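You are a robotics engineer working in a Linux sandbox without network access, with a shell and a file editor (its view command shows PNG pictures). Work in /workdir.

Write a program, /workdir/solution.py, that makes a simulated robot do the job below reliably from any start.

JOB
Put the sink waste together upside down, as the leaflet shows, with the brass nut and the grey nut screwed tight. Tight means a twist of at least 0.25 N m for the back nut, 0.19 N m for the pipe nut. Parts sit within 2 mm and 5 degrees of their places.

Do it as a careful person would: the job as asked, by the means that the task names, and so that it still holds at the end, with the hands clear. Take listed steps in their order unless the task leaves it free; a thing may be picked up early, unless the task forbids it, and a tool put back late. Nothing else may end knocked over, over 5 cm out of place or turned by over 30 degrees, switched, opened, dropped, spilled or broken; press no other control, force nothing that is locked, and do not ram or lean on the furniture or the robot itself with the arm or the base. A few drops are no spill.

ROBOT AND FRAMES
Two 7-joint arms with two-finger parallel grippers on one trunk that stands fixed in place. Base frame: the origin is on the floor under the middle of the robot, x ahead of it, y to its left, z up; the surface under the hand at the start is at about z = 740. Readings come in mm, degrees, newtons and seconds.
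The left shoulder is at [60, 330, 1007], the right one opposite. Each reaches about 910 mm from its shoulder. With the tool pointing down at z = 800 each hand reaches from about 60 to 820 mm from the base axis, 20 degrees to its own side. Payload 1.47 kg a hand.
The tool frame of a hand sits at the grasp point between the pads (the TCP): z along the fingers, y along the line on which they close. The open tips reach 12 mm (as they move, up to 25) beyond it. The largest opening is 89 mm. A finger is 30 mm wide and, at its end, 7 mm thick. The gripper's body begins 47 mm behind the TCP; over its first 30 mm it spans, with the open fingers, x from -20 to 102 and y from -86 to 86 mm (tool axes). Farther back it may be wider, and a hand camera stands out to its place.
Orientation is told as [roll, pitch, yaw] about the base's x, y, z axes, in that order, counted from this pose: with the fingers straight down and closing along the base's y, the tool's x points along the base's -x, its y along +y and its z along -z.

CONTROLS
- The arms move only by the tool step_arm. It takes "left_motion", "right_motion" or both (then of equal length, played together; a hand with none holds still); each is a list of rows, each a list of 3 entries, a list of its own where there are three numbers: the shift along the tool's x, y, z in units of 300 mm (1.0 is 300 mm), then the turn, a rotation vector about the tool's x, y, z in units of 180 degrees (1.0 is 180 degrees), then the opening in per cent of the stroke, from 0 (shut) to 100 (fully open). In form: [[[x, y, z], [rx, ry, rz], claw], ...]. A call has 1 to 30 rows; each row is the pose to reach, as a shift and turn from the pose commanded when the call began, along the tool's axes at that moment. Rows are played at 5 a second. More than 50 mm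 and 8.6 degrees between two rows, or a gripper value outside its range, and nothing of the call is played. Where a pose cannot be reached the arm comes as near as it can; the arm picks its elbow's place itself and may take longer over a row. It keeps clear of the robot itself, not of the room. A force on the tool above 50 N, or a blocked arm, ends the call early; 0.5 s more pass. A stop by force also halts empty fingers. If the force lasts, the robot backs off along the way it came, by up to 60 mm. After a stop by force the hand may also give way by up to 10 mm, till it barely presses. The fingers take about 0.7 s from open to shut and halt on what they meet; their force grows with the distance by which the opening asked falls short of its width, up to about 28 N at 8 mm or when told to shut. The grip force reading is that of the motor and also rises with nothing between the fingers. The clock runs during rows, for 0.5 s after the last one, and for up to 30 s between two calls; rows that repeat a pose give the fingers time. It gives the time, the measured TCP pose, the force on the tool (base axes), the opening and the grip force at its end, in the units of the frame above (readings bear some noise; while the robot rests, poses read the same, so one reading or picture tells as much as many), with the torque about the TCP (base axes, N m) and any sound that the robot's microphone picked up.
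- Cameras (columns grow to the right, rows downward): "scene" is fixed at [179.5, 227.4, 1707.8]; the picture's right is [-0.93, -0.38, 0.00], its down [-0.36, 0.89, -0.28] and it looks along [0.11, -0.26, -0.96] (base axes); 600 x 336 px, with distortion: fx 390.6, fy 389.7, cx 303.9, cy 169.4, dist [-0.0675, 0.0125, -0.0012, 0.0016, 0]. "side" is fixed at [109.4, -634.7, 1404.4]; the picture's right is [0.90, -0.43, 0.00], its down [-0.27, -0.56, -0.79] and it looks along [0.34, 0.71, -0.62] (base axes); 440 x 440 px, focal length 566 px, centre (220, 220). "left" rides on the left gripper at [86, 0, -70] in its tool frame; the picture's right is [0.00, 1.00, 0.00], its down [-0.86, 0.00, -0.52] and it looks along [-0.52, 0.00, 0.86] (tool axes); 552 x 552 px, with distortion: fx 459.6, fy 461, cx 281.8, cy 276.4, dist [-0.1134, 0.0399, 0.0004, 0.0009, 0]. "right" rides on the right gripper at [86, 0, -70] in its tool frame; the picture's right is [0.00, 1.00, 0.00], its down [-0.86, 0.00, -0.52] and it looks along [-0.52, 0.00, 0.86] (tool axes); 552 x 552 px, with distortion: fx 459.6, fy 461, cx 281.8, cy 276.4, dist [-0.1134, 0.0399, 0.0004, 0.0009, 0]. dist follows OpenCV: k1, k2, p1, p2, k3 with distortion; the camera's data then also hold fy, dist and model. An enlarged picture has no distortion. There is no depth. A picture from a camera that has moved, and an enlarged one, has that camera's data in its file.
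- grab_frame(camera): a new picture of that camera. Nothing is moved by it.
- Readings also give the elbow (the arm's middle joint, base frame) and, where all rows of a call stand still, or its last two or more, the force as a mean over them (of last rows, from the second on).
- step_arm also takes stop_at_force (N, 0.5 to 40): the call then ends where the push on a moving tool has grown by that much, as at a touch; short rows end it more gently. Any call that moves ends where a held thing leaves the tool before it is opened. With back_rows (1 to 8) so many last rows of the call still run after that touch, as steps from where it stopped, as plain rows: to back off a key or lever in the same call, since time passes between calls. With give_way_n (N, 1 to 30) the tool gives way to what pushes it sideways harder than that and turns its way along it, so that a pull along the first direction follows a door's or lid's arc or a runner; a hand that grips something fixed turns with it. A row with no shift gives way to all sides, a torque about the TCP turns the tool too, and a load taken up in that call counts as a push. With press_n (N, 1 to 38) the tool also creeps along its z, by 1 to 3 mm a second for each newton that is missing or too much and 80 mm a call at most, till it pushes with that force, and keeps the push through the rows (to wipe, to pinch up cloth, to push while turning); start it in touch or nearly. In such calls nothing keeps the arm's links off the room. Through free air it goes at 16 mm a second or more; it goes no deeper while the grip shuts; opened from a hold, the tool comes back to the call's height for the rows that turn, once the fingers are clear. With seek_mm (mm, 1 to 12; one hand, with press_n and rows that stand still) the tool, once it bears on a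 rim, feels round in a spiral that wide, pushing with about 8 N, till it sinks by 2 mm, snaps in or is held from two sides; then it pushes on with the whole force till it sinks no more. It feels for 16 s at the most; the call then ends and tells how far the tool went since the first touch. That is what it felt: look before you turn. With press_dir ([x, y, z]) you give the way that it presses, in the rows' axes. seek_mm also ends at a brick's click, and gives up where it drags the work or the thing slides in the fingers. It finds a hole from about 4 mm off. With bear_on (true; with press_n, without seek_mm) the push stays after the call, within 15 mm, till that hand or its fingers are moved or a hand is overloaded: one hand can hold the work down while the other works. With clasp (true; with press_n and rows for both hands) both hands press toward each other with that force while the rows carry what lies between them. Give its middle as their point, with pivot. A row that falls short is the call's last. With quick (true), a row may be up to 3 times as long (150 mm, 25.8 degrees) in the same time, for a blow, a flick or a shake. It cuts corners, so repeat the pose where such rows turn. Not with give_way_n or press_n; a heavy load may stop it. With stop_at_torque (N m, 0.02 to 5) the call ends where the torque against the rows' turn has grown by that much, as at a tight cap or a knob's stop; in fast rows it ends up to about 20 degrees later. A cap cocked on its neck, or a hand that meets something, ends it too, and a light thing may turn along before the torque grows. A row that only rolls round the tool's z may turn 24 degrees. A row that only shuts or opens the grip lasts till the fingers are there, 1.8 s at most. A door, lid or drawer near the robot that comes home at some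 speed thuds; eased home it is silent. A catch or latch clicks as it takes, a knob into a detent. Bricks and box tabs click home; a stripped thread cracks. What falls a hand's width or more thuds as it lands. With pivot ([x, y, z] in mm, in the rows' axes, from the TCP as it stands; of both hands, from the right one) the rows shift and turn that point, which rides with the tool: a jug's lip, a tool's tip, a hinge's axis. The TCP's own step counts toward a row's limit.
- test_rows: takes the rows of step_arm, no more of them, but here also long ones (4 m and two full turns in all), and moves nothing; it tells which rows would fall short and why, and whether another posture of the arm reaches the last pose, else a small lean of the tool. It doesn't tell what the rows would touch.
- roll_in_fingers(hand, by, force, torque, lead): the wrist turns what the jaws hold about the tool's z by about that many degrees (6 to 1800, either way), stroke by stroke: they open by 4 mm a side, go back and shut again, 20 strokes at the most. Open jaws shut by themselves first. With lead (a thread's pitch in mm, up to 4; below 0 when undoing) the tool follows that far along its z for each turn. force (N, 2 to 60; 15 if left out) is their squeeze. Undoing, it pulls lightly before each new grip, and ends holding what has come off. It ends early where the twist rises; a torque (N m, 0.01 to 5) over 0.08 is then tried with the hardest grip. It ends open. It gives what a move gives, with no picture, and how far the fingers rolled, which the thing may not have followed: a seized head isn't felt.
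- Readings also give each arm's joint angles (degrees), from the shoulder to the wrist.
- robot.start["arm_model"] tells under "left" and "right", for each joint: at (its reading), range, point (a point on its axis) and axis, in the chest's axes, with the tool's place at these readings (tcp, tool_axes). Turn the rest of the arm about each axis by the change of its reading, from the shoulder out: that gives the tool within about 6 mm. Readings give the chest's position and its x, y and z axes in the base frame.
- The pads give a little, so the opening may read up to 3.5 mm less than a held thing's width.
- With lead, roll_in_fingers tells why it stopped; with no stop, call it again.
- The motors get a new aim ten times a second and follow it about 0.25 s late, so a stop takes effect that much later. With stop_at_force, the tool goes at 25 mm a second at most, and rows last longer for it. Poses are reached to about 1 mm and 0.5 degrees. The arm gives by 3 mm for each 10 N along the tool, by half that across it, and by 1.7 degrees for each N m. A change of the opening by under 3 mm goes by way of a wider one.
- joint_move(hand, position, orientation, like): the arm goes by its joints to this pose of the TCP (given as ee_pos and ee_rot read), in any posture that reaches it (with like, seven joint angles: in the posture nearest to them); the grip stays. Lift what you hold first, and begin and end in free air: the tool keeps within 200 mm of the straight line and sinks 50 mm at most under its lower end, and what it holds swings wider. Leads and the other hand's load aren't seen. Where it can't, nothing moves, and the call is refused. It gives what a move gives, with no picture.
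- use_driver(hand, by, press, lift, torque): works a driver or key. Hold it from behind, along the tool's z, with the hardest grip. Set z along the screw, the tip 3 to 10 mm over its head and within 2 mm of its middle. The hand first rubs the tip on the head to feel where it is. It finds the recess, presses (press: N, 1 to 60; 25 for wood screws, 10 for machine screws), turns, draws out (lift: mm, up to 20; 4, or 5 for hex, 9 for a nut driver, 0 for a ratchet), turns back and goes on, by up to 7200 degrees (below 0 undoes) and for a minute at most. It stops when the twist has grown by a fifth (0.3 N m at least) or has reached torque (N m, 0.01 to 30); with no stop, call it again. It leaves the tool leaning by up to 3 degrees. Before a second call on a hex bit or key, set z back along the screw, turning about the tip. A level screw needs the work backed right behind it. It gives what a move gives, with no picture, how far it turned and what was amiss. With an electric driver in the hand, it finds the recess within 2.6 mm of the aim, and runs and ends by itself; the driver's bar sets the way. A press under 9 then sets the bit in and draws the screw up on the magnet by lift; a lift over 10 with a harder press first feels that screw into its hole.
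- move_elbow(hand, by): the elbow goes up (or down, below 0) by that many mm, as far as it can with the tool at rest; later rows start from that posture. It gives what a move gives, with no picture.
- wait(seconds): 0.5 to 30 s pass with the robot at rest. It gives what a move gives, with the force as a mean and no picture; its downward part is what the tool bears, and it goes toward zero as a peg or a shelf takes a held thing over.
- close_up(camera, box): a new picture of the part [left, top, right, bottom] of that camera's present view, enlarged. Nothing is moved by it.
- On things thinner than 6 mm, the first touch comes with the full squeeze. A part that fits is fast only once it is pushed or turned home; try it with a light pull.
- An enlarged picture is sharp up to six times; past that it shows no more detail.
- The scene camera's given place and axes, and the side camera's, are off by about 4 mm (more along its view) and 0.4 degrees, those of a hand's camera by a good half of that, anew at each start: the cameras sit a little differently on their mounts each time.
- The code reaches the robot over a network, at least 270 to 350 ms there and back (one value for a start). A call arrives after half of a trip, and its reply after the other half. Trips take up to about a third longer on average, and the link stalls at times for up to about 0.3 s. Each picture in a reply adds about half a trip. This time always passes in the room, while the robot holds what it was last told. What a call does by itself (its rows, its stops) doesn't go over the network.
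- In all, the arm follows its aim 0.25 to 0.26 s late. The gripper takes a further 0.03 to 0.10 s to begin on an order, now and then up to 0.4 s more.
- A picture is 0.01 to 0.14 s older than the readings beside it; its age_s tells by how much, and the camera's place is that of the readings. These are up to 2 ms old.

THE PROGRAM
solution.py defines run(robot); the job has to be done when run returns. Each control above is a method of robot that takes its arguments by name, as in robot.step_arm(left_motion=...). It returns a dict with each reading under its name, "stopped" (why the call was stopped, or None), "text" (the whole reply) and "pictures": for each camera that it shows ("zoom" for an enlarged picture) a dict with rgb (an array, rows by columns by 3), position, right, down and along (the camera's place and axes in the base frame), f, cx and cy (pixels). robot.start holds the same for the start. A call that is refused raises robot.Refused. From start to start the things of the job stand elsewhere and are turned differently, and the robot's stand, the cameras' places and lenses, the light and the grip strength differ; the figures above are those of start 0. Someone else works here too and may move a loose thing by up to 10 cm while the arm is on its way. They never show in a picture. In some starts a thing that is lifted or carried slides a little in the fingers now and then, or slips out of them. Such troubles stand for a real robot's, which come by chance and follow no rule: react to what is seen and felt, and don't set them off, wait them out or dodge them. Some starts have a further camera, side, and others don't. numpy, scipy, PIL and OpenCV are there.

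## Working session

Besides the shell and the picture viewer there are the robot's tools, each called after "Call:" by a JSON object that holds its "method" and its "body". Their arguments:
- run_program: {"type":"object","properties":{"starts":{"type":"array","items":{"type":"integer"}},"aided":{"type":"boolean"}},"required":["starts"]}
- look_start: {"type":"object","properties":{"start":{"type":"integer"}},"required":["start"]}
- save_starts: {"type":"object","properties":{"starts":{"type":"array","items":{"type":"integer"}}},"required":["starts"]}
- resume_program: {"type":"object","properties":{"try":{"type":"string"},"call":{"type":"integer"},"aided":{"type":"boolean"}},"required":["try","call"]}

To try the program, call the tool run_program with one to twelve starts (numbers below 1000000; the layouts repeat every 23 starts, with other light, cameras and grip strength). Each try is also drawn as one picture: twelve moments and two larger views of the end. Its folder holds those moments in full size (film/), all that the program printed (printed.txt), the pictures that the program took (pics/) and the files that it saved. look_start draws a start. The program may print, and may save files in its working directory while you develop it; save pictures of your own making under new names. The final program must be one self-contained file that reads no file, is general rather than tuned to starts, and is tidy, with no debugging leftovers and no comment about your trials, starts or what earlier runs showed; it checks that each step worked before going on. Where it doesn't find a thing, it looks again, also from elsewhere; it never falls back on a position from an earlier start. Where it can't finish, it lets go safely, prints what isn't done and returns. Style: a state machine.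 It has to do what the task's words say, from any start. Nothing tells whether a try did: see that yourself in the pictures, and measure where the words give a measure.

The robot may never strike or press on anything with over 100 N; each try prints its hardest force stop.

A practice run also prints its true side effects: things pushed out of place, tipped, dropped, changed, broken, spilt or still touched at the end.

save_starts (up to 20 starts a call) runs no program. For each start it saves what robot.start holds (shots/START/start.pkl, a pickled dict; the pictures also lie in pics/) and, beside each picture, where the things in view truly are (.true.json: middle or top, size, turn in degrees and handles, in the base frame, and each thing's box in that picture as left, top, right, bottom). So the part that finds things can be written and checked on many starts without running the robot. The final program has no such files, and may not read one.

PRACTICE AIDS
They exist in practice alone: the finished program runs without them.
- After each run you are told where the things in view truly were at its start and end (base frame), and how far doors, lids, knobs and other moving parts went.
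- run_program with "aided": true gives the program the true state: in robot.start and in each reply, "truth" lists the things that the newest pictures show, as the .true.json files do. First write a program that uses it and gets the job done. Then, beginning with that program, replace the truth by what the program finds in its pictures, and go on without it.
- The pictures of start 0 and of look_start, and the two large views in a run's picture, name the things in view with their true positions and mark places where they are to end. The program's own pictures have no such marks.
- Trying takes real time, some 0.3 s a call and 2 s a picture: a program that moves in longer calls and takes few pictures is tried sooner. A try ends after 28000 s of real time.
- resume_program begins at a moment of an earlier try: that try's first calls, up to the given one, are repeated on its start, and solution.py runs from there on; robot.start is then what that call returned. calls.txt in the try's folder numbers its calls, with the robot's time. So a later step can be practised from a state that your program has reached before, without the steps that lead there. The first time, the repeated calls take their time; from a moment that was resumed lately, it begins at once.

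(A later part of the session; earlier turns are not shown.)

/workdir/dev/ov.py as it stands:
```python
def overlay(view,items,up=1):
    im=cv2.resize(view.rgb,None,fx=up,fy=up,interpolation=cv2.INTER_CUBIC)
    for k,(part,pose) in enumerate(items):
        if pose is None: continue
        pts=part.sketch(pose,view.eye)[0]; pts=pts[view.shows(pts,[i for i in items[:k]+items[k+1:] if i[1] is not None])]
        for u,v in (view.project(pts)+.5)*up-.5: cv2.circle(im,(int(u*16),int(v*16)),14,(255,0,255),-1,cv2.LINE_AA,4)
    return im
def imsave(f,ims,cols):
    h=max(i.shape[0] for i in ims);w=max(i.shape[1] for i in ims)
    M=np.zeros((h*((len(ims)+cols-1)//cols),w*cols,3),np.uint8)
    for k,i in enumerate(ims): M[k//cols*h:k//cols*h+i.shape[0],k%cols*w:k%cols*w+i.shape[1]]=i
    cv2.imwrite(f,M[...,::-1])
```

```bash
cd /workdir; sed -n '/STATE insert rubber/,/STATE approach fibre/p' runs/034_start109/printed.txt | cut -c1-200; sed -n '/STATE insert tail pipe/,/STATE align tail/p' runs/034_start109/printed.txt | head -32 | cut -c1-240
```

```text
STATE insert rubber washer t171.2 cpu63
      l step_6 t174.1 [382.7, 92.9, 815.8] [2.2, -7.3, -150.5] F [-0.1, 0.6, 0.1] T [-0.02, 0.01, 0.03] g 67.8 28.1 q [15, 3, 18, 141, 10, 37, 54]   
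      l step_19 t178.4 [383.8, 93.1, 781.6] [2.4, -7.3, -150.2] F [-0.6, 0.3, 0.7] T [0.02, 0.05, -0.01] g 67.8 27.8 q [15, 8, 18, 142, 9, 31, 55] STOP18 TOUCH  _force=7.00
      l step_3 t180.1 [383.8, 93.1, 781.6] [2.4, -7.3, -150.2] F [-0.18, 0.29, 0.1] T [0.01, 0.02, 0.0] g 83.8 0.0 q [15, 8, 18, 142, 9, 31, 55]   
STATE check rubber washer t180.1 cpu63
      l step_8 t182.9 [391.4, 97.0, 846.7] [0.2, 0.2, -150.0] F [0.19, -0.01, 0.43] T [-0.03, 0.02, 0.01] g 88.8 0.0 q [16, -1, 18, 140, 0, 40, 64]   
    SEE v38 rubber washer 0.75 [380.6  90.7 768.5] tilt 19.8 
STATE approach rubber washer t182.9 cpu64
      l step_7 t192.5 [385.8, 92.8, 822.6] [0.1, -19.9, -150.7] F [0.22, 0.14, -0.16] T [0.0, 0.03, 0.05] g 83.7 0.1 q [12, 8, 16, 132, 18, 51, 44]   
    SEE v39 rubber washer 0.77 [380.8  90.7 768.4] tilt 18.3 
STATE grasp rubber washer t192.5 cpu70
      l step_4 t194.8 [383.3, 94.0, 807.9] [-0.1, -18.1, -150.2] F [0.2, 0.6, 0.0] T [0.01, 0.0, 0.0] g 83.7 0.0 q [13, 9, 16, 134, 17, 47, 46]   
      l step_8 t197.3 [385.0, 92.2, 781.3] [-0.1, -18.1, -150.2] F [0.8, 0.5, 0.0] T [0.0, -0.02, 0.0] g 83.7 0.0 q [13, 13, 16, 134, 17, 43, 45]   _force=6.00
      l step_3 t199.4 [385.1, 92.3, 781.6] [0.2, -18.4, -150.3] F [0.28, 0.07, -0.04] T [-0.02, 0.03, -0.01] g 68.1 27.8 q [13, 13, 16, 134, 17, 43, 45]   
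STATE align rubber washer t199.4 cpu70
      l step_8 t202.3 [394.5, 98.4, 838.1] [0.0, -0.1, -150.5] F [-0.3, -0.1, -0.3] T [0.02, 0.02, -0.03] g 68.1 27.7 q [16, 0, 18, 140, 0, 39, 64]   
      l step_2 t203.7 [393.8, 98.8, 829.3] [0.0, -0.1, -150.4] F [-0.8, 0.4, 0.3] T [-0.04, 0.0, -0.01] g 68.1 27.9 q [16, 1, 18, 140, 0, 37, 64]   _force=10.00
    SEE v40 rubber washer 0.75 [393.4  98.9 815.6] tilt 0.6 
    SEE v40 sink waste 0.70 [379.1  89.5 771.5] tilt 0.0 
STATE insert rubber washer t203.7 cpu71
      l step_5 t206.3 [379.2, 88.3, 815.9] [-0.3, 0.2, -150.4] F [-0.3, 1.4, -0.8] T [0.02, 0.0, 0.04] g 68.1 27.9 q [17, 2, 19, 142, -1, 35, 68]   
      l step_20 t210.7 [381.2, 89.3, 781.8] [-0.7, 0.0, -150.4] F [-0.3, -0.3, 0.2] T [0.02, 0.01, 0.0] g 68.1 27.9 q [18, 8, 18, 142, -5, 30, 70] STOP18 TOUCH  _force=7.00
      l step_3 t212.2 [380.3, 89.8, 781.6] [-0.6, 0.0, -150.4] F [1.1, -0.9, 0.0] T [0.01, -0.02, -0.02] g 68.1 27.6 q [18, 8, 18, 142, -5, 30, 70]   
      l step_6 t213.7 [381.8, 89.0, 781.5] [-0.7, 0.0, -150.4] F [-0.3, 0.6, 0.8] T [0.0, 0.01, -0.04] g 68.1 27.5 q [18, 8, 18, 142, -5, 30, 70] STOP3 TOUCH  _force=7.00
      l step_1 t231.5 [382.0, 85.6, 770.4] [0.0, 0.1, -150.2] F [-0.63, 0.27, 7.6] T [-0.01, 0.03, 0.0] g 68.1 28.0 q [19, 10, 17, 142, -7, 27, 72] STOP1 it sank and bears again, or is held from two s
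      l step_2 t232.7 [382.1, 85.5, 770.4] [0.0, 0.2, -150.2] F [0.5, -1.0, 0.9] T [0.01, -0.01, 0.0] g 68.1 27.9 q [19, 10, 17, 142, -7, 27, 72]   
      l step_3 t234.4 [382.2, 85.8, 769.6] [0.0, 0.2, -150.2] F [0.03, -0.13, 0.06] T [0.02, -0.06, 0.01] g 83.6 0.0 q [19, 10, 17, 142, -7, 27, 72]   
STATE check rubber washer t234.4 cpu71
      l step_9 t237.2 [391.0, 90.8, 845.0] [0.1, 0.2, -150.3] F [-0.39, 0.1, 0.14] T [-0.02, 0.01, -0.03] g 88.8 0.1 q [17, 0, 18, 139, 0, 40, 65]   
    SEE v41 rubber washer 0.74 [380.5  85.4 753.9] tilt 0.4 
STATE approach fibre washer t237.2 cpu72
STATE insert tail pipe t497.4 cpu95
      r step_5 t500.1 [376.7, 90.5, 891.8] [-0.3, -15.2, -60.0] F [-0.2, 0.1, -0.2] T [0.0, 0.0, 0.0] g 31.7 27.5 q [55, 20, 3, 102, -15, 65, -53]   
      r step_7 t502.4 [378.5, 90.1, 888.2] [-0.8, -15.7, -60.0] F [-0.7, -1.4, 1.1] T [-0.06, 0.09, 0.0] g 31.7 28.0 q [55, 21, 3, 101, -16, 66, -53] STOP7 TOUCH  _force=12.00
      r step_3 t503.8 [378.5, 89.9, 889.0] [-0.8, -15.7, -60.0] F [0.6, 0.6, -1.4] T [0.02, -0.02, 0.0] g 31.7 28.3 q [55, 21, 3, 101, -16, 66, -53]   
      r step_6 t506.0 [378.1, 91.6, 887.7] [-0.8, -15.9, -60.1] F [-0.5, 0.8, 0.1] T [0.02, 0.0, -0.02] g 31.7 27.8 q [55, 21, 3, 101, -16, 66, -53] STOP6 TOUCH  _force=12.00
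      r step_1 t523.5 [373.3, 89.6, 883.0] [0.4, -16.8, -59.0] F [-0.42, 0.31, 7.53] T [-0.02, -0.26, 0.0] g 31.7 27.8 q [55, 20, 4, 103, -18, 64, -52]  ['the right tool went since the first touch: [-5.0, -2.5, -4.5]'] ress_n=10.00 eek_mm=3
      r step_2 t524.7 [370.9, 89.3, 883.0] [0.0, -16.7, -58.6] F [1.4, 0.8, 3.2] T [0.05, -0.13, 0.03] g 31.7 27.9 q [54, 20, 5, 103, -18, 64, -52]   
      r step_3 t526.8 [370.9, 89.3, 883.0] [0.0, -16.6, -58.6] F [0.19, 0.04, 0.12] T [-0.01, 0.0, 0.02] g 48.1 0.1 q [54, 20, 5, 104, -18, 64, -52]   
STATE check tail pipe t526.8 cpu95
      r step_12 t530.7 [372.1, 116.6, 968.2] [-0.6, -0.4, -89.5] F [-0.1, 0.35, 0.32] T [0.02, 0.0, -0.03] g 88.4 0.0 q [50, 14, 4, 97, 0, 67, -34]   
      r step_3 t532.1 [373.8, 117.3, 970.0] [-0.4, 0.1, -90.0] F [0.1, -0.21, -0.09] T [0.0, 0.01, 0.02] g 88.4 0.1 q [50, 14, 4, 97, 0, 67, -34]   
    SEE v55 tail pipe 0.50 [378.5  84.5 852.2] tilt 1.5 
STATE approach tail pipe t532.1 cpu96
      r step_6 t538.6 [378.3, 84.3, 945.0] [-0.4, 0.1, -90.0] F [0.04, -0.04, 0.03] T [-0.02, -0.02, 0.02] g 48.1 0.0 q [48, 11, 3, 106, 0, 62, -37]   
    SEE v56 tail pipe 0.84 [379.5  76.3 843.6] tilt 0.4 
STATE approach tail pipe t538.6 cpu100
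      r step_2 t544.0 [378.3, 76.7, 936.2] [-0.4, 0.1, -90.0] F [-0.5, 0.5, -0.1] T [-0.03, -0.01, 0.01] g 48.1 0.1 q [48, 10, 3, 109, 0, 60, -37]   
    SEE v57 tail pipe 0.86 [379.7  76.4 843.6] tilt 0.4 
STATE grasp tail pipe t544.0 cpu103
      r step_4 t546.9 [377.6, 76.7, 922.3] [0.0, -0.1, -90.0] F [0.5, 0.7, -0.5] T [0.03, 0.01, 0.01] g 48.1 0.1 q [48, 11, 3, 110, -1, 58, -37]   
      r step_10 t549.7 [381.4, 77.2, 882.0] [0.1, -0.1, -90.0] F [0.3, -0.6, -1.1] T [-0.01, 0.01, 0.02] g 48.1 0.0 q [48, 14, 3, 113, -1, 52, -37]   _force=6.00
      r step_3 t551.6 [381.4, 77.2, 882.1] [0.1, -0.1, -90.0] F [-0.21, 0.07, -0.11] T [0.02, 0.01, 0.0] g 31.2 28.0 q [48, 14, 3, 113, -1, 52, -37]   
STATE align tail pipe t551.6 cpu103
STATE insert tail pipe t556.8 cpu106
      r step_6 t560.5 [378.1, 77.2, 891.7] [1.0, -0.1, -90.1] F [-0.2, 0.9, 0.0] T [0.02, 0.0, 0.04] g 31.2 27.7 q [47, 13, 4, 113, -2, 52, -36]   
      r step_7 t562.7 [380.4, 76.3, 881.8] [0.8, -0.5, -90.0] F [-0.4, -0.2, 0.6] T [0.03, 0.04, -0.01] g 31.2 28.1 q [47, 14, 4, 113, -2, 52, -36] STOP7 TOUCH  _force=12.00
      r step_3 t564.3 [380.4, 76.3, 881.8] [0.8, -0.5, -90.0] F [0.19, -0.02, 0.21] T [-0.02, -0.02, 0.05] g 47.8 0.0 q [47, 14, 4, 113, -2, 52, -36]   
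STATE check tail pipe t564.3 cpu106
      r step_9 t567.5 [380.3, 108.8, 969.9] [-0.1, 0.0, -90.0] F [-0.59, 0.06, 0.2] T [0.01, -0.03, -0.02] g 88.8 0.0 q [48, 14, 6, 98, -1, 67, -35]   
    SEE v60 tail pipe 0.85 [380.8  75.4 843.7] tilt 0.4 
STATE approach pipe nut t567.5 cpu107
      r step_10 t573.7 [243.2, 106.2, 914.2] [0.0, -0.2, -44.9] F [0.4, 0.0, 0.9] T [-0.01, -0.02, -0.03] g 68.8 0.1 q [51, 4, 15, 121, -1, 54, -66]   
```

```bash
cd /workdir; for s in 108 109 110 111 112 113 114 115 116 117 118 119; do echo -n "$s: "; grep "^STATE \(align\|shake\|set_down\|tighten\|find_part\|reach_nut\)" runs/034_start$s/printed.txt | awk '{printf "%s-%s ", substr($2,1,2), substr($3,1,3) substr($4,1,1)}'; echo; done; grep -c "TOUCH" runs/034*/printed.txt; grep -H "seek\|eek_mm" runs/03[34]*/printed.txt | cut -c1-330
```

```text
108: al-rubw al-fibw al-bacn re-bacn ti-bacn al-cols al-taip al-pipn re-pipn ti-pipn al-tran al-cons 
109: al-rubw al-rubw al-fibw al-bacn re-bacn ti-bacn al-cols al-taip al-taip al-taip al-pipn re-pipn ti-pipn al-tran al-cons 
110: al-rubw al-fibw al-bacn re-bacn ti-bacn fi-cols al-cols al-taip al-pipn re-pipn ti-pipn al-tran al-cons 
111: al-rubw al-rubw al-fibw al-bacn re-bacn ti-bacn al-cols al-taip al-pipn re-pipn ti-pipn al-tran fi-cons al-cons 
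112: al-rubw al-fibw al-bacn re-bacn ti-bacn re-bacn ti-bacn al-cols al-taip al-pipn al-pipn re-pipn ti-pipn al-tran al-cons sh-cons 
113: al-rubw al-fibw al-bacn re-bacn ti-bacn al-cols al-taip al-pipn fi-pipn fi-pipn fi-pipn fi-pipn fi-pipn fi-pipn fi-pipn fi-pipn fi-pipn fi-pipn fi-pipn fi-pipn 
114: al-rubw al-fibw al-bacn re-bacn ti-bacn re-bacn ti-bacn re-bacn ti-bacn re-bacn ti-bacn al-cols al-taip al-taip al-pipn re-pipn ti-pipn al-tran al-cons 
115: al-rubw al-fibw fi-fibw al-fibw al-bacn re-bacn ti-bacn al-cols al-taip al-pipn re-pipn ti-pipn al-tran al-cons 
116: al-rubw al-fibw al-bacn re-bacn ti-bacn al-cols al-taip al-pipn re-pipn ti-pipn al-tran al-cons 
117: al-rubw al-fibw al-bacn re-bacn ti-bacn al-cols al-taip al-pipn re-pipn ti-pipn al-tran al-cons 
118: al-rubw al-fibw al-bacn re-bacn ti-bacn re-bacn ti-bacn re-bacn ti-bacn re-bacn ti-bacn re-bacn ti-bacn re-bacn ti-bacn re-bacn ti-bacn al-cols al-taip al-pipn re-pipn ti-pipn al-tran al-cons 
119: al-rubw al-fibw al-bacn re-bacn ti-bacn al-cols al-cols al-taip al-pipn re-pipn ti-pipn al-tran fi-tran al-tran fi-tran al-tran fi-tran al-tran al-cons 
runs/034_start108/printed.txt:3
runs/034_start109/printed.txt:7
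runs/034_start110/printed.txt:3
runs/034_start111/printed.txt:5
runs/034_start112/printed.txt:4
runs/034_start113/printed.txt:0
runs/034_start114/printed.txt:5
runs/034_start115/printed.txt:3
runs/034_start116/printed.txt:6
runs/034_start117/printed.txt:3
runs/034_start118/printed.txt:2
runs/034_start119/printed.txt:5
runs/033_start105/printed.txt:      r step_1 t477.8 [382.4, -4.9, 882.0] [-0.1, -0.3, -13.9] F [-0.33, -0.53, 7.68] T [-0.01, 0.13, 0.01] g 31.6 25.5 q [43, 4, 1, 127, 0, 48, -120]  ['the right tool went since the first touch: [0.2, 1.3, -5.1]'] ress_n=10.00 eek_mm=3.00
runs/033_start106/printed.txt:      l step_1 t738.6 [428.1, 36.6, 853.4] [-0.1, 0.4, -120.4] F [-0.62, 0.69, 3.73] T [0.0, -0.03, 0.02] g 40.8 28.1 q [30, 9, 7, 125, -2, 45, 100] STOP1 it sank and bears again, or is held from two sides ['the left tool went since the first touch: [-1.3, 1.0, -63.0]'] ress_n=10.00 eek_mm=3.00
runs/033_start107/printed.txt:      l step_1 t782.5 [381.1, -4.8, 853.6] [0.9, -0.5, -106.4] F [-0.47, 1.16, 5.26] T [0.02, 0.03, -0.01] g 41.4 27.4 q [48, 7, -2, 128, 0, 43, 119] STOP1 it sank and bears again, or is held from two sides ['the left tool went since the first touch: [-1.1, 0.8, -51.2]'] ress_n=10.00 eek_mm=3.00
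runs/033_start97/printed.txt:      l step_1 t212.0 [382.2, -13.9, 770.3] [0.0, -0.4, 44.7] F [-0.14, 0.28, 7.36] T [0.07, -0.13, 0.01] g 67.8 28.1 q [27, 20, 19, 128, -12, 33, -78]  ['the left tool went since the first touch: [0.4, -2.8, -0.2]'] ress_n=10.00 eek_mm=3.00
runs/033_start97/printed.txt:      r step_1 t503.5 [378.9, 0.6, 880.0] [0.7, -30.5, -61.5] F [-0.06, -0.37, 7.64] T [0.0, 0.07, 0.03] g 31.9 27.6 q [59, 14, -1, 114, -28, 68, -45]  ['the right tool went since the first touch: [3.1, 1.7, -0.4]'] ress_n=10.00 eek_mm=3.00
runs/033_start98/printed.txt:      r step_1 t463.2 [383.4, 39.0, 817.4] [0.3, 0.4, -61.0] F [-0.12, -0.3, 7.72] T [-0.19, 0.01, 0.0] g 40.4 27.7 q [54, 16, -5, 123, 2, 40, -72]  ['the right tool went since the first touch: [2.0, -1.3, -2.5]'] ress_n=10.00 eek_mm=3.00
runs/033_start99/printed.txt:      l step_1 t941.5 [433.0, 37.5, 853.2] [0.0, -0.2, -119.2] F [-0.7, 0.97, 5.67] T [0.06, 0.02, 0.0] g 41.6 26.9 q [40, 9, -2, 125, 0, 45, 98] STOP1 it sank and bears again, or is held from two sides ['the left tool went since the first touch: [1.4, 2.2, -57.4]'] ress_n=10.00 eek_mm=3.00
runs/034_start109/printed.txt:      l step_1 t231.5 [382.0, 85.6, 770.4] [0.0, 0.1, -150.2] F [-0.63, 0.27, 7.6] T [-0.01, 0.03, 0.0] g 68.1 28.0 q [19, 10, 17, 142, -7, 27, 72] STOP1 it sank and bears again, or is held from two sides ['the left tool went since the first touch: [0.0, -3.4, -11.0]'] ress_n=10.00 eek_mm=3.00
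runs/034_start109/printed.txt:      r step_1 t523.5 [373.3, 89.6, 883.0] [0.4, -16.8, -59.0] F [-0.42, 0.31, 7.53] T [-0.02, -0.26, 0.0] g 31.7 27.8 q [55, 20, 4, 103, -18, 64, -52]  ['the right tool went since the first touch: [-5.0, -2.5, -4.5]'] ress_n=10.00 eek_mm=3.00
runs/034_start110/printed.txt:      l step_1 t807.0 [529.8, -59.5, 854.0] [-1.5, 0.2, 44.5] F [-0.62, 0.52, 2.75] T [0.07, 0.02, -0.04] g 41.3 27.2 q [42, 32, -3, 91, 2, 54, -97] STOP1 it sank and bears again, or is held from two sides ['the left tool went since the first touch: [-0.4, -0.2, -60.4]'] ress_n=10.00 eek_mm=3.00
runs/034_start111/printed.txt:      r step_1 t399.1 [434.4, 91.1, 818.4] [-0.7, 0.4, 179.9] F [-1.38, -1.9, 6.58] T [-0.03, -0.05, -0.02] g 40.0 27.9 q [50, 27, -2, 105, 1, 46, 47] STOP1 it sank and bears again, or is held from two sides ['the right tool went since the first touch: [-1.7, -1.7, -5.9]'] ress_n=10.00 eek_mm=3.00
runs/034_start111/printed.txt:      r step_1 t438.8 [435.5, 94.4, 883.4] [0.5, 0.5, 165.2] F [-1.27, -2.31, 6.6] T [-0.03, 0.01, 0.01] g 32.0 28.1 q [52, 23, -4, 100, 1, 56, 62] STOP1 it sank and bears again, or is held from two sides ['the right tool went since the first touch: [-0.7, -0.2, -5.1]'] ress_n=10.00 eek_mm=3.00
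runs/034_start112/printed.txt:      l step_1 t547.7 [535.7, -61.3, 902.0] [0.1, 0.2, -150.8] F [-0.78, 0.29, 7.7] T [0.07, 0.11, 0.01] g 53.5 27.8 q [29, 32, 13, 84, -8, 64, 73]  ['the left tool went since the first touch: [0.3, -0.2, -0.2]'] ress_n=10.00 eek_mm=3.00
runs/034_start114/printed.txt:      l step_1 t209.7 [431.0, 37.8, 771.6] [-0.1, -0.1, 60.5] F [-1.35, 0.61, 5.96] T [0.01, -0.05, 0.0] g 68.2 26.4 q [22, 20, 15, 128, -10, 32, -73] STOP1 it sank and bears again, or is held from two sides ['the left tool went since the first touch: [0.5, -0.1, -22.2]'] ress_n=10.00 eek_mm=3.00
runs/034_start114/printed.txt:      r step_1 t576.7 [436.4, 43.1, 820.8] [0.8, -0.9, -14.9] F [-1.54, -1.56, 5.87] T [0.01, 0.01, 0.0] g 40.4 26.6 q [42, 21, 2, 114, -1, 42, -118] STOP1 it sank and bears again, or is held from two sides ['the right tool went since the first touch: [0.0, -0.1, -5.5]'] ress_n=10.00 eek_mm=3.00
runs/034_start116/printed.txt:      l step_1 t192.1 [531.1, -64.1, 770.5] [-0.2, -0.7, 59.5] F [-0.17, 0.27, 7.33] T [0.17, 0.21, -0.01] g 67.9 21.9 q [43, 41, -4, 91, 3, 47, -82]  ['the left tool went since the first touch: [-0.3, -3.4, -0.1]'] ress_n=10.00 eek_mm=3.00
runs/034_start116/printed.txt:      l step_1 t778.8 [528.7, -67.6, 854.3] [-2.1, 0.1, 12.6] F [-0.73, 1.19, 4.08] T [0.05, -0.03, -0.01] g 41.7 21.8 q [40, 33, 0, 90, 2, 54, -128] STOP1 it sank and bears again, or is held from two sides ['the left tool went since the first touch: [-2.7, 0.3, -59.7]'] ress_n=10.00 eek_mm=3.00
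runs/034_start117/printed.txt:      l step_1 t452.0 [371.5, -18.4, 830.1] [-161.3, 89.0, 60.5] F [-0.32, -0.06, 7.69] T [0.03, -0.1, 0.03] g 31.4 28.0 q [89, 51, -14, 100, -56, 97, 149]  ['the left tool went since the first touch: [3.4, 2.2, -4.4]'] ress_n=10.00 eek_mm=3.00
```

```bash
cd /workdir; for s in 114 112; do echo == $s; awk '/STATE tighten back/{f=1} /STATE check back/{f=0} f' runs/034_start$s/printed.txt | sed -e 's/ q \[[^]]*\]//' | cut -c1-190; done
```

```text
== 114
STATE tighten back nut t383.5 cpu94
      r step_3 t385.0 [431.6, 36.3, 783.8] [0.0, 0.0, -29.8] F [-1.2, -2.3, 23.8] T [0.44, -0.2, -0.1] g 61.4 26.9   
      r step_2 t386.2 [431.5, 36.3, 783.6] [0.0, -0.1, -29.7] F [-0.8, -0.6, 34.9] T [-0.68, 0.32, 0.05] g 61.4 26.7   
      r step_2 t387.5 [431.5, 36.4, 783.6] [0.0, -0.2, -29.8] F [-2.9, -2.3, 38.7] T [-0.59, 0.32, -0.13] g 61.4 26.8   
      r step_11 t391.8 [431.2, 36.9, 783.5] [0.0, 0.0, -58.8] F [-1.3, -2.6, 37.0] T [-0.02, 0.03, 0.46] g 61.3 27.4   torque=0.50
      r step_4 t394.3 [432.9, 38.1, 786.3] [0.0, -0.1, -58.6] F [-0.6, -0.2, 0.8] T [-0.01, -0.02, 0.04] g 61.3 26.1   
      r step_4 t395.9 [431.5, 37.3, 783.6] [0.0, 0.0, -58.6] F [2.1, 0.9, 21.1] T [-0.39, 0.45, 0.06] g 61.3 26.4   
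      r step_3 t397.4 [431.4, 37.2, 783.5] [0.0, -0.1, -58.7] F [-2.2, -4.1, 37.8] T [-0.25, 0.22, 0.1] g 61.3 26.8   
      r step_6 t400.3 [430.6, 37.9, 783.4] [-0.1, 0.2, -72.9] F [-1.0, 0.2, 36.1] T [-0.17, 0.3, 0.48] g 61.3 26.5   torque=0.31
      r step_4 t402.0 [431.9, 37.8, 784.3] [0.0, 0.0, -73.0] F [-0.5, -0.4, 0.0] T [-0.02, -0.02, -0.02] g 61.3 25.9   
      r step_4 t404.7 [432.5, 36.9, 787.6] [0.0, 0.0, -72.7] F [0.8, 0.3, -0.4] T [0.02, 0.02, -0.01] g 78.3 0.0   
STATE tighten back nut t428.6 cpu96
      r step_3 t430.1 [430.8, 38.4, 783.7] [0.0, 0.3, -30.3] F [-0.8, -1.3, 21.0] T [0.3, -0.2, -0.07] g 60.7 27.3   
      r step_2 t431.4 [430.7, 38.2, 783.6] [0.0, 0.1, -30.1] F [-2.4, -3.1, 29.8] T [0.75, -0.42, 0.04] g 60.7 27.3   
      r step_2 t432.8 [430.8, 38.2, 783.5] [0.0, 0.1, -30.1] F [-2.1, -1.5, 40.4] T [-0.7, 0.38, 0.11] g 60.7 27.5   
      r step_2 t434.1 [430.8, 38.2, 783.5] [0.0, 0.1, -30.1] F [-2.4, -4.1, 35.8] T [0.74, -0.44, 0.11] g 60.7 26.9   
      r step_11 t438.0 [431.7, 39.7, 783.6] [0.0, 0.1, -59.2] F [-0.2, 1.5, 31.3] T [0.41, -0.69, 0.13] g 60.7 26.4   torque=0.50
      r step_4 t439.6 [432.0, 37.4, 783.6] [0.0, 0.1, -59.4] F [-0.9, -0.3, 1.5] T [0.03, -0.06, -0.03] g 60.7 27.0   
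      r step_4 t441.3 [432.3, 37.3, 783.6] [0.0, 0.1, -59.5] F [-2.9, -1.5, 27.6] T [0.27, -0.57, -0.05] g 60.7 26.5   
      r step_2 t442.7 [432.2, 37.4, 783.5] [0.0, -0.1, -59.6] F [1.1, -2.1, 36.9] T [-0.47, 0.74, 0.1] g 60.7 27.5   
      r step_6 t444.1 [432.0, 37.3, 783.6] [0.0, -0.1, -61.6] F [-1.6, -1.4, 0.3] T [0.0, -0.07, 0.0] g 60.7 27.0 STOP3 the force on the tool passed its limit at 50 N (the readings are from 
      r step_2 t445.4 [432.1, 37.7, 783.6] [0.0, -0.1, -61.5] F [-1.4, -0.8, 1.9] T [-0.07, 0.16, -0.03] g 60.7 27.5   
      r step_4 t447.3 [431.8, 37.4, 785.9] [0.0, -0.1, -61.5] F [-0.3, -0.5, -0.4] T [0.0, 0.01, 0.01] g 77.6 0.0   
STATE tighten back nut t471.7 cpu98
      r step_3 t473.2 [432.0, 37.9, 783.5] [0.1, 0.2, -30.3] F [1.5, 3.9, 19.0] T [-0.04, 0.03, -0.03] g 62.0 26.5   
      r step_2 t474.5 [432.0, 37.9, 783.4] [0.1, 0.2, -30.3] F [-3.0, -1.2, 31.0] T [-0.2, 0.12, -0.03] g 62.0 26.6   
      r step_2 t475.7 [432.0, 38.0, 783.3] [0.0, 0.0, -30.3] F [-2.4, -1.6, 36.7] T [-0.07, 0.07, 0.0] g 62.0 26.9   
      r step_11 t480.5 [432.2, 38.3, 783.3] [0.0, 0.0, -59.3] F [1.4, 0.0, 34.3] T [-0.54, 0.79, 0.33] g 61.6 26.9   torque=0.50
      r step_4 t482.9 [432.0, 38.9, 784.1] [0.0, 0.1, -59.7] F [0.1, 0.2, 0.1] T [0.0, 0.0, -0.01] g 61.6 25.5   
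      r step_4 t484.6 [432.3, 38.9, 783.6] [0.0, 0.1, -59.7] F [0.5, -1.2, 22.0] T [0.36, -0.45, -0.07] g 61.6 25.9   
      r step_3 t486.1 [432.4, 38.8, 783.5] [-0.1, 0.0, -59.7] F [-6.1, -5.2, 39.0] T [0.18, -0.46, 0.06] g 61.6 26.4   
      r step_2 t487.4 [432.4, 38.8, 783.5] [-0.1, 0.0, -59.7] F [-3.1, -2.4, 33.3] T [0.44, -0.72, -0.04] g 61.6 26.8   
      r step_2 t488.8 [432.4, 38.8, 783.5] [0.0, 0.0, -59.8] F [-2.9, -2.8, 39.8] T [-0.23, 0.12, 0.11] g 61.6 26.9   
      r step_6 t491.7 [432.8, 39.0, 783.5] [0.0, 0.2, -73.8] F [-0.1, -2.5, 34.1] T [-0.35, 0.73, 0.37] g 61.6 26.9   torque=0.31
      r step_4 t493.3 [433.1, 38.8, 785.3] [0.0, 0.1, -74.3] F [0.1, 0.2, 0.3] T [0.0, 0.03, 0.04] g 61.6 26.1   
      r step_4 t496.0 [433.1, 38.0, 787.8] [0.0, 0.1, -74.0] F [-0.2, 0.6, 0.6] T [0.0, -0.03, -0.01] g 78.0 0.1   
STATE tighten back nut t519.8 cpu100
      r step_3 t521.3 [433.8, 38.7, 783.5] [0.0, 0.2, -30.2] F [1.4, 0.9, 19.5] T [0.46, -0.22, -0.05] g 62.1 27.2   
      r step_2 t522.7 [433.5, 38.3, 783.4] [0.0, 0.2, -30.2] F [-4.5, -4.1, 32.8] T [0.33, -0.08, -0.09] g 62.1 27.1   
      r step_2 t524.1 [433.5, 38.3, 783.4] [0.0, 0.1, -30.2] F [0.0, -0.7, 31.7] T [-0.02, 0.05, 0.17] g 62.1 26.7   
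      r step_2 t525.3 [433.5, 38.3, 783.3] [0.0, 0.1, -30.2] F [-0.3, -1.2, 41.6] T [-0.5, 0.25, 0.07] g 62.1 26.9   
      r step_11 t526.9 [433.0, 38.0, 783.5] [0.0, 0.0, -34.1] F [-0.3, 0.5, -0.5] T [-0.11, 0.03, 0.05] g 61.4 26.6 STOP3 TORQUE  torque=0.50
      r step_2 t528.9 [434.4, 39.0, 783.6] [0.0, 0.0, -34.0] F [-0.9, 1.8, 2.8] T [-0.16, 0.03, -0.02] g 61.4 26.9   
      r step_4 t530.6 [434.7, 38.8, 783.4] [0.1, 0.0, -34.1] F [-0.5, 2.3, 31.7] T [-0.61, 0.41, 0.01] g 61.4 26.7   
      r step_2 t531.9 [434.7, 38.8, 783.4] [0.0, -0.1, -34.1] F [0.6, 2.7, 33.3] T [-0.33, 0.28, 0.13] g 61.4 26.8   
      r step_2 t533.2 [434.7, 38.8, 783.3] [0.0, -0.2, -34.2] F [-2.6, -0.4, 43.0] T [-0.73, 0.54, -0.16] g 61.4 26.6   
      r step_2 t534.5 [434.7, 38.8, 783.4] [0.0, -0.1, -34.2] F [0.3, 1.9, 34.0] T [-0.65, 0.39, 0.01] g 61.4 27.4   
      r step_6 t535.7 [434.5, 37.1, 783.5] [0.0, -0.2, -34.7] F [-0.2, -0.4, 2.0] T [-0.05, 0.04, -0.08] g 61.4 26.7 STOP2 TORQUE  torque=0.31
      r step_2 t537.1 [434.5, 39.6, 783.7] [0.0, -0.3, -34.6] F [-0.4, -1.7, 1.0] T [0.07, 0.01, -0.03] g 61.4 26.8   
      r step_4 t539.8 [434.3, 39.7, 786.8] [0.0, -0.3, -34.6] F [0.3, 0.0, -0.2] T [0.01, 0.0, -0.01] g 77.9 0.0   
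== 112
STATE tighten back nut t356.4 cpu83
      l step_3 t357.8 [531.3, -60.1, 783.7] [0.0, 0.2, -110.4] F [2.9, -1.5, 20.4] T [0.0, 0.11, 0.03] g 61.4 26.9   
      l step_3 t359.3 [531.3, -60.0, 783.6] [0.0, 0.0, -110.4] F [1.0, -0.4, 30.7] T [0.16, 0.34, -0.01] g 61.4 27.6   
      l step_2 t360.6 [531.3, -60.0, 783.5] [0.0, 0.1, -110.3] F [3.4, -1.0, 36.8] T [0.27, 0.69, -0.1] g 61.4 28.1   
      l step_11 t365.6 [530.6, -58.9, 783.2] [0.0, 0.2, -139.3] F [-0.3, -0.8, 32.8] T [-0.63, -0.54, 0.32] g 61.4 27.9   torque=0.50
      l step_5 t367.4 [532.1, -59.8, 783.5] [0.0, -0.1, -139.8] F [1.1, -0.9, 0.4] T [0.03, 0.01, 0.01] g 61.4 28.2   
      l step_4 t369.0 [532.1, -59.8, 783.5] [0.0, 0.1, -139.7] F [-1.2, 2.8, 24.6] T [-0.36, -0.4, 0.02] g 61.4 27.7   
      l step_3 t370.4 [531.7, -59.3, 783.5] [0.0, 0.0, -139.7] F [2.7, -1.0, 30.4] T [-0.56, -0.63, -0.15] g 61.4 27.4   
      l step_2 t371.6 [531.2, -59.2, 783.3] [0.0, 0.0, -139.6] F [-2.4, 4.5, 40.6] T [-0.63, -0.66, 0.1] g 61.4 27.8   
      l step_2 t372.9 [531.2, -59.1, 783.3] [-0.1, 0.0, -139.6] F [-3.9, 4.3, 41.5] T [-0.28, -0.38, 0.2] g 61.4 27.8   
      l step_6 t374.9 [531.0, -59.8, 783.6] [0.0, 0.0, -153.9] F [-1.3, 1.5, 36.6] T [0.96, 0.52, 0.26] g 61.4 28.5   torque=0.31
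      l step_4 t376.5 [530.8, -59.4, 783.7] [0.0, 0.0, -154.3] F [0.1, -0.9, -0.6] T [0.04, 0.06, 0.0] g 61.4 27.9   
      l step_4 t378.4 [530.8, -59.6, 785.4] [0.0, 0.0, -154.3] F [0.0, -0.7, 0.2] T [0.01, 0.02, 0.05] g 77.9 0.1   
STATE tighten back nut t401.6 cpu85
      l step_3 t403.0 [532.1, -59.0, 784.0] [-0.1, 0.2, -110.4] F [2.7, -1.3, 19.3] T [0.05, 0.0, -0.18] g 60.5 27.5   
      l step_2 t404.3 [532.1, -59.0, 783.9] [0.1, 0.1, -110.3] F [1.6, -2.4, 27.8] T [0.02, 0.04, -0.2] g 60.5 28.0   
      l step_3 t405.7 [532.0, -58.9, 783.8] [0.1, 0.1, -110.1] F [4.8, -2.8, 34.3] T [-0.17, -0.27, -0.13] g 60.5 27.0   
      l step_2 t406.9 [532.0, -58.9, 783.7] [0.1, 0.1, -110.0] F [6.2, -3.6, 36.6] T [-0.2, -0.26, 0.2] g 60.5 28.0   
      l step_11 t409.4 [531.7, -58.2, 783.8] [0.0, 0.2, -120.9] F [0.1, 1.0, 2.4] T [0.07, 0.11, -0.05] g 60.5 27.8 STOP5 the force on the tool passed its limit at 50 N (the readings are fro
      l step_2 t410.6 [531.6, -58.1, 783.8] [0.0, 0.2, -120.8] F [0.4, 0.0, 2.9] T [-0.12, -0.08, 0.06] g 60.5 27.7   
      l step_4 t412.3 [531.4, -58.0, 783.8] [0.0, 0.0, -120.9] F [-1.7, 2.2, 28.7] T [0.22, -0.01, -0.11] g 60.5 27.6   
      l step_2 t413.8 [531.0, -58.1, 783.6] [0.0, 0.0, -120.8] F [1.9, 1.3, 34.4] T [0.5, 0.64, -0.18] g 60.5 27.5   
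      l step_2 t415.0 [531.0, -58.1, 783.6] [0.0, -0.1, -120.8] F [2.2, 0.7, 35.3] T [0.51, 0.72, -0.16] g 60.5 28.0   
      l step_6 t416.3 [530.2, -57.9, 783.8] [0.0, 0.0, -123.1] F [-0.5, 1.2, 0.3] T [-0.02, -0.12, 0.0] g 60.5 27.8 STOP3 TORQUE  torque=0.31
      l step_2 t417.5 [532.5, -58.7, 783.7] [0.0, 0.0, -123.1] F [-0.3, -1.3, 1.5] T [0.1, 0.1, -0.03] g 60.5 27.6   
      l step_4 t419.3 [532.3, -58.3, 786.2] [0.0, 0.0, -122.7] F [-0.2, 0.0, -0.4] T [0.01, 0.01, 0.02] g 77.8 0.1   
```

```bash
cd /workdir; grep -rn "mean" dev/*.py | grep -i "force" | head -5; cat dev/lay.py; cat dev/vl.py; cat dev/show.py; cat dev/exp.py
```

```text
dev/dbg.py:19:    print(f"      {h[0]} {control[:5]}{n} t{r['t']}",r[h+'_ee_pos'],r[h+'_ee_rot'],'F',r.get(h+'_mean force',r[h+'_contact_force']),'T',r[h+'_wrist_torque'],'g',r[h+'_finger_gap'],r[h+'_grasp_force'],'q',[int(q) for q in r[h+'_joint angles']],_brief(r['stopped'] or ''),[l for l in r['text'].split('\n') if not l.startswith(('left_','right_','chest','t:','stopped')) and 'joints allow' not in l and 'stops so far' not in l] or '',' '.join(f'{k[-6:]}={v:.2f}' for k,v in kw.items() if k in ('press_n','seek_mm','stop_at_torque','stop_at_force')),flush=True)
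dev/e1.py:4:        F=np.array(L.w['r'].get(L.h+'_mean force',L.w['r'][L.h+'_contact_force']))
dev/e2.py:8:        F=np.array(L.w['r'].get(L.h+'_mean force',L.w['r'][L.h+'_contact_force']))
dev/k1.py:10:        F=a.read('mean force') if side+'_mean force' in link.readings else a.read('contact_force'); T=a.read('wrist_torque')
dev/k2.py:9:        F=a.read('mean force') if side+'_mean force' in link.readings else a.read('contact_force'); T=a.read('wrist_torque')
import json,glob,numpy as np
def things(s):
    th={}
    for f in glob.glob('shots/*/pics/*.true.json'):
        if int(f.split('/')[1])%23==s%23:
            for t in json.load(open(f))['things']: th[t['name']]=t
    return th
P=['rubber washer','fibre washer','back nut','collar seal','tail pipe','pipe nut','trap nut','cone seal']
if __name__=='__main__':
  for s in range(23):
    th=things(s); w=np.array(th['sink waste']['centre'])
    lf=th.get('leaflet',{'centre':w,'yaw':-90})
    out=f"{s:2d} W{w[:2].astype(int)} L{(np.array(lf['centre'])-w)[:2].astype(int)}y{lf['yaw']+90:.0f} "
    for n in P[2:]:
        if n in th:
            t=th[n]; d=np.array(t['centre'])-w
            out+=f"|{n[:4]} {d[0]:4.0f},{d[1]:4.0f}"+(f" t{t['tilt']:.0f}" if t.get('tilt',0)>2 else '')
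        else: out+=f"|{n[:4]} ?"
    print(out)
  print(json.dumps(things(2)['leaflet'])); print(json.dumps(things(2)['tail pipe'])); print(things(2).keys())
import glob,pickle,time,sys
exec(''.join(open(f).read() for f in sorted(glob.glob('/workdir/src/[a-f]_*.py'))))
exec(open('/workdir/dev/ov.py').read())
np.set_printoptions(precision=1,suppress=True,linewidth=200)
BYNAME={p.name:p for p in PARTS}
def loadv(run,n):
    d=pickle.load(open(f'/workdir/runs/{run}/v{n:03d}.pkl','rb')); v=View.__new__(View)
    v.rgb=cv2.imdecode(d['rgb'],1); v.tones=np.sqrt(v.rgb.astype(np.float32)+4)*16
    v.camera=Pose(*d['camera']); v.hand=Pose(*d['hand']); v.fingers=d['fingers']; v.focal=d['focal']; v.centre=d['centre']; v.distortion=d['distortion']; v.plans={}
    v.truth=d['truth']; v.fits=[]
    try:
        f=open(f'/workdir/runs/{run}/v{n:03d}.fit','rb')
        while True: v.fits.append(pickle.load(f))
    except Exception: pass
    return v
def true_pose(v,part): return part.centred(np.array(v.truth[part.name]['centre'],float),UP)
import sys
exec(open('/workdir/dev/vl.py').read())
ims=[]
for a in sys.argv[2:]:
    run,n=a.split(':'); v=loadv(run,int(n))
    items=[(BYNAME[f[0]],Pose(*f[1])) for f in v.fits if f[1] is not None]
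    raw=v.rgb.copy(); im=raw.copy()
    for part,pose in items:
        pts=part.sketch(pose,v.eye)[0]; pts=pts[v.shows(pts)]
        for x,y in v.project(pts): cv2.circle(im,(int(round(x)),int(round(y))),1,(0,255,0),-1)
    both=np.vstack([cv2.resize(raw,(480,480),interpolation=cv2.INTER_AREA),cv2.resize(im,(480,480),interpolation=cv2.INTER_AREA)])
    cv2.putText(both,a,(5,20),0,0.6,(255,255,0),2); ims.append(both)
cv2.imwrite(sys.argv[1],np.hstack(ims)[...,::-1])
def _rel(job,tag):
    job.link.robot.grab_frame(camera=job.arm.side); T=_D['truth']; n=T.get(job.part.name); w=T.get('sink waste')
    print('    REL',tag,job.part.name,n and (n['yaw'],n['centre']),w and w['yaw'],T.get('tail pipe',{}).get('yaw'),'rel',n and w and wrap(w['yaw']-n['yaw']),flush=True)
_twist=Job.twist
def _tw(self,angle,factor):
    if factor>1.4: _rel(self,'start')
    r=_twist(self,angle,factor); _rel(self,f'factor {factor} reached {r}'); return r
Job.twist=_tw
```

```bash
cd /workdir; sed -n '/Setback/,/STATE approach back/p' runs/034_start115/printed.txt | sed -e 's/ q \[[^]]*\]//' | cut -c1-170; grep -h "SEE.*trap nut\|STATE grasp trap" runs/034_start119/printed.txt | tail -16
```

```text
Setback: the right hand was stopped on its way
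STATE recover fibre washer t231.6 cpu77
      r step_3 t233.7 [346.0, 143.7, 826.9] [0.1, 0.0, -98.6] F [0.06, 0.21, -0.2] T [0.03, 0.0, 0.01] g 84.0 0.1   
STATE find_stack fibre washer t233.7 cpu77
      r step_5 t235.8 [347.7, 142.5, 910.3] [0.1, 0.0, -98.6] F [-0.05, -0.11, 0.15] T [0.01, -0.02, -0.03] g 84.0 0.0   
      r joint0 t238.1 [380.1, -42.8, 973.4] [0.0, 31.1, -89.8] F [-0.7, 0.0, -0.1] T [-0.01, -0.03, -0.03] g 84.0 0.1   
      r step_4 t240.0 [380.8, -42.8, 973.9] [0.0, 31.0, -89.8] F [-0.23, -0.18, -0.21] T [-0.02, 0.0, 0.0] g 88.9 0.0   
    SEE v47 sink waste 0.70 [379.5  -9.5 771.7] tilt 0.0 
STATE check fibre washer t240.0 cpu78
      r step_12 t245.3 [368.5, -2.7, 859.2] [0.1, 0.1, -29.9] F [0.3, 0.4, 0.8] T [-0.01, -0.04, 0.02] g 88.9 0.0   
      r step_2 t246.8 [370.1, -4.6, 850.1] [0.1, 0.1, -29.9] F [-0.6, -0.6, -0.3] T [0.02, -0.02, -0.01] g 88.9 0.1   _force=10.00
    SEE v48 fibre washer 0.00 None None 
STATE find_part fibre washer t246.8 cpu78
      r step_9 t250.6 [375.7, 113.1, 964.4] [0.0, 31.1, -60.2] F [0.5, 1.0, -0.7] T [-0.01, 0.03, 0.0] g 88.9 0.0   
      r step_3 t252.1 [373.1, 115.6, 966.2] [0.0, 31.1, -60.2] F [0.05, -0.1, -0.15] T [0.01, 0.01, -0.03] g 88.9 0.0   
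    SEE v50 fibre washer 0.76 [339.1 159.7 757. ] tilt 10.5 
STATE approach fibre washer t252.1 cpu79
      r joint0 t258.5 [301.3, -519.2, 1079.8] [0.0, 0.3, -180.0] F [-0.6, 0.1, 0.3] T [-0.02, -0.01, -0.01] g 88.9 0.1   
      l joint0 t262.0 [339.7, 153.4, 915.5] [0.1, -20.5, 91.4] F [0.0, 0.2, 0.2] T [0.01, -0.01, -0.02] g 89.0 0.0   
      l step_5 t264.1 [338.4, 153.7, 866.8] [0.1, -20.5, 91.4] F [0.0, 0.3, 0.3] T [0.0, 0.03, -0.01] g 83.8 0.1   
      l step_4 t267.7 [339.8, 153.4, 806.1] [0.1, -20.5, 91.4] F [0.1, -0.3, -0.4] T [-0.01, -0.01, 0.03] g 83.8 0.1   _force=10.00
    SEE v51 fibre washer 0.83 [340.  159.5 756.6] tilt 11.2 
STATE grasp fibre washer t267.7 cpu81
      l step_4 t270.3 [340.4, 153.3, 790.9] [-0.1, -21.2, 91.5] F [0.8, -1.0, -0.1] T [0.0, -0.02, 0.01] g 83.8 0.0   
      l step_6 t272.4 [340.2, 153.6, 773.4] [-0.2, -21.1, 91.5] F [0.3, 0.2, 0.0] T [-0.03, -0.01, -0.01] g 83.8 0.0   _force=6.00
      l step_3 t274.4 [339.9, 153.3, 773.6] [-0.6, -21.3, 91.3] F [-0.02, -0.13, -0.19] T [0.02, -0.02, 0.03] g 68.1 28.1   
STATE align fibre washer t274.4 cpu81
      l step_11 t277.8 [375.1, -26.9, 833.0] [-0.6, -10.1, 76.5] F [-0.5, -0.9, 0.1] T [-0.04, -0.01, -0.03] g 67.6 27.5   
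    SEE v52 fibre washer 0.81 [376.1 -23.6 815.5] tilt 0.2 
    SEE v52 sink waste 0.70 [380.3  -9.5 771.3] tilt 0.0 
STATE insert fibre washer t277.8 cpu82
      l step_5 t280.7 [379.4, -14.0, 818.0] [-0.2, -9.8, 76.4] F [-1.1, 0.1, 0.7] T [-0.05, -0.03, -0.02] g 67.6 27.2   
      l step_18 t285.2 [380.4, -11.2, 778.8] [-0.6, -10.2, 76.4] F [-0.4, 0.4, -0.1] T [0.02, 0.02, 0.02] g 67.6 26.8   _force=7.00
      l step_3 t286.9 [380.4, -11.3, 779.0] [-0.6, -10.2, 76.4] F [-0.1, -0.11, -0.03] T [0.0, 0.01, -0.01] g 83.5 0.0   
STATE check fibre washer t286.9 cpu82
      l step_12 t290.7 [387.4, -19.7, 851.0] [-0.2, -0.2, 119.9] F [0.05, 0.27, 0.1] T [0.0, -0.02, -0.02] g 88.4 0.1   
    SEE v53 fibre washer 0.71 [381.4  -8.6 758.3] tilt 0.3 
STATE approach back nut t290.7 cpu82
    SEE v60 trap nut 0.77 [ 466.8 -201.8  758.3] tilt 0.0 
STATE grasp trap nut t748.5 cpu97
    SEE v63 trap nut 0.32 [382.6  -8.4 817.3] tilt 2.0 
    SEE v65 trap nut 0.75 [ 468.2 -195.9  759.6] tilt 1.1 
    SEE v66 trap nut 0.75 [ 467.6 -195.7  758.5] tilt 0.2 
STATE grasp trap nut t789.7 cpu102
    SEE v69 trap nut 0.32 [382.6  -7.3 816.4] tilt 2.0 
    SEE v71 trap nut 0.74 [ 471.8 -216.3  759.7] tilt 0.2 
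    SEE v72 trap nut 0.76 [ 471.7 -217.4  758.2] tilt 0.1 
STATE grasp trap nut t830.5 cpu109
    SEE v75 trap nut 0.36 [381.7  -7.5 817.5] tilt 2.6 
    SEE v77 trap nut 0.73 [ 441.1 -121.8  759.2] tilt 0.9 
    SEE v78 trap nut 0.78 [ 440.6 -122.3  758.4] tilt 0.0 
STATE grasp trap nut t870.0 cpu114
    SEE v79 trap nut 0.70 [401.5  14.  920.4] tilt 0.3 
    SEE v80 trap nut 0.80 [381.3  -9.5 820.5] tilt 0.1 
```

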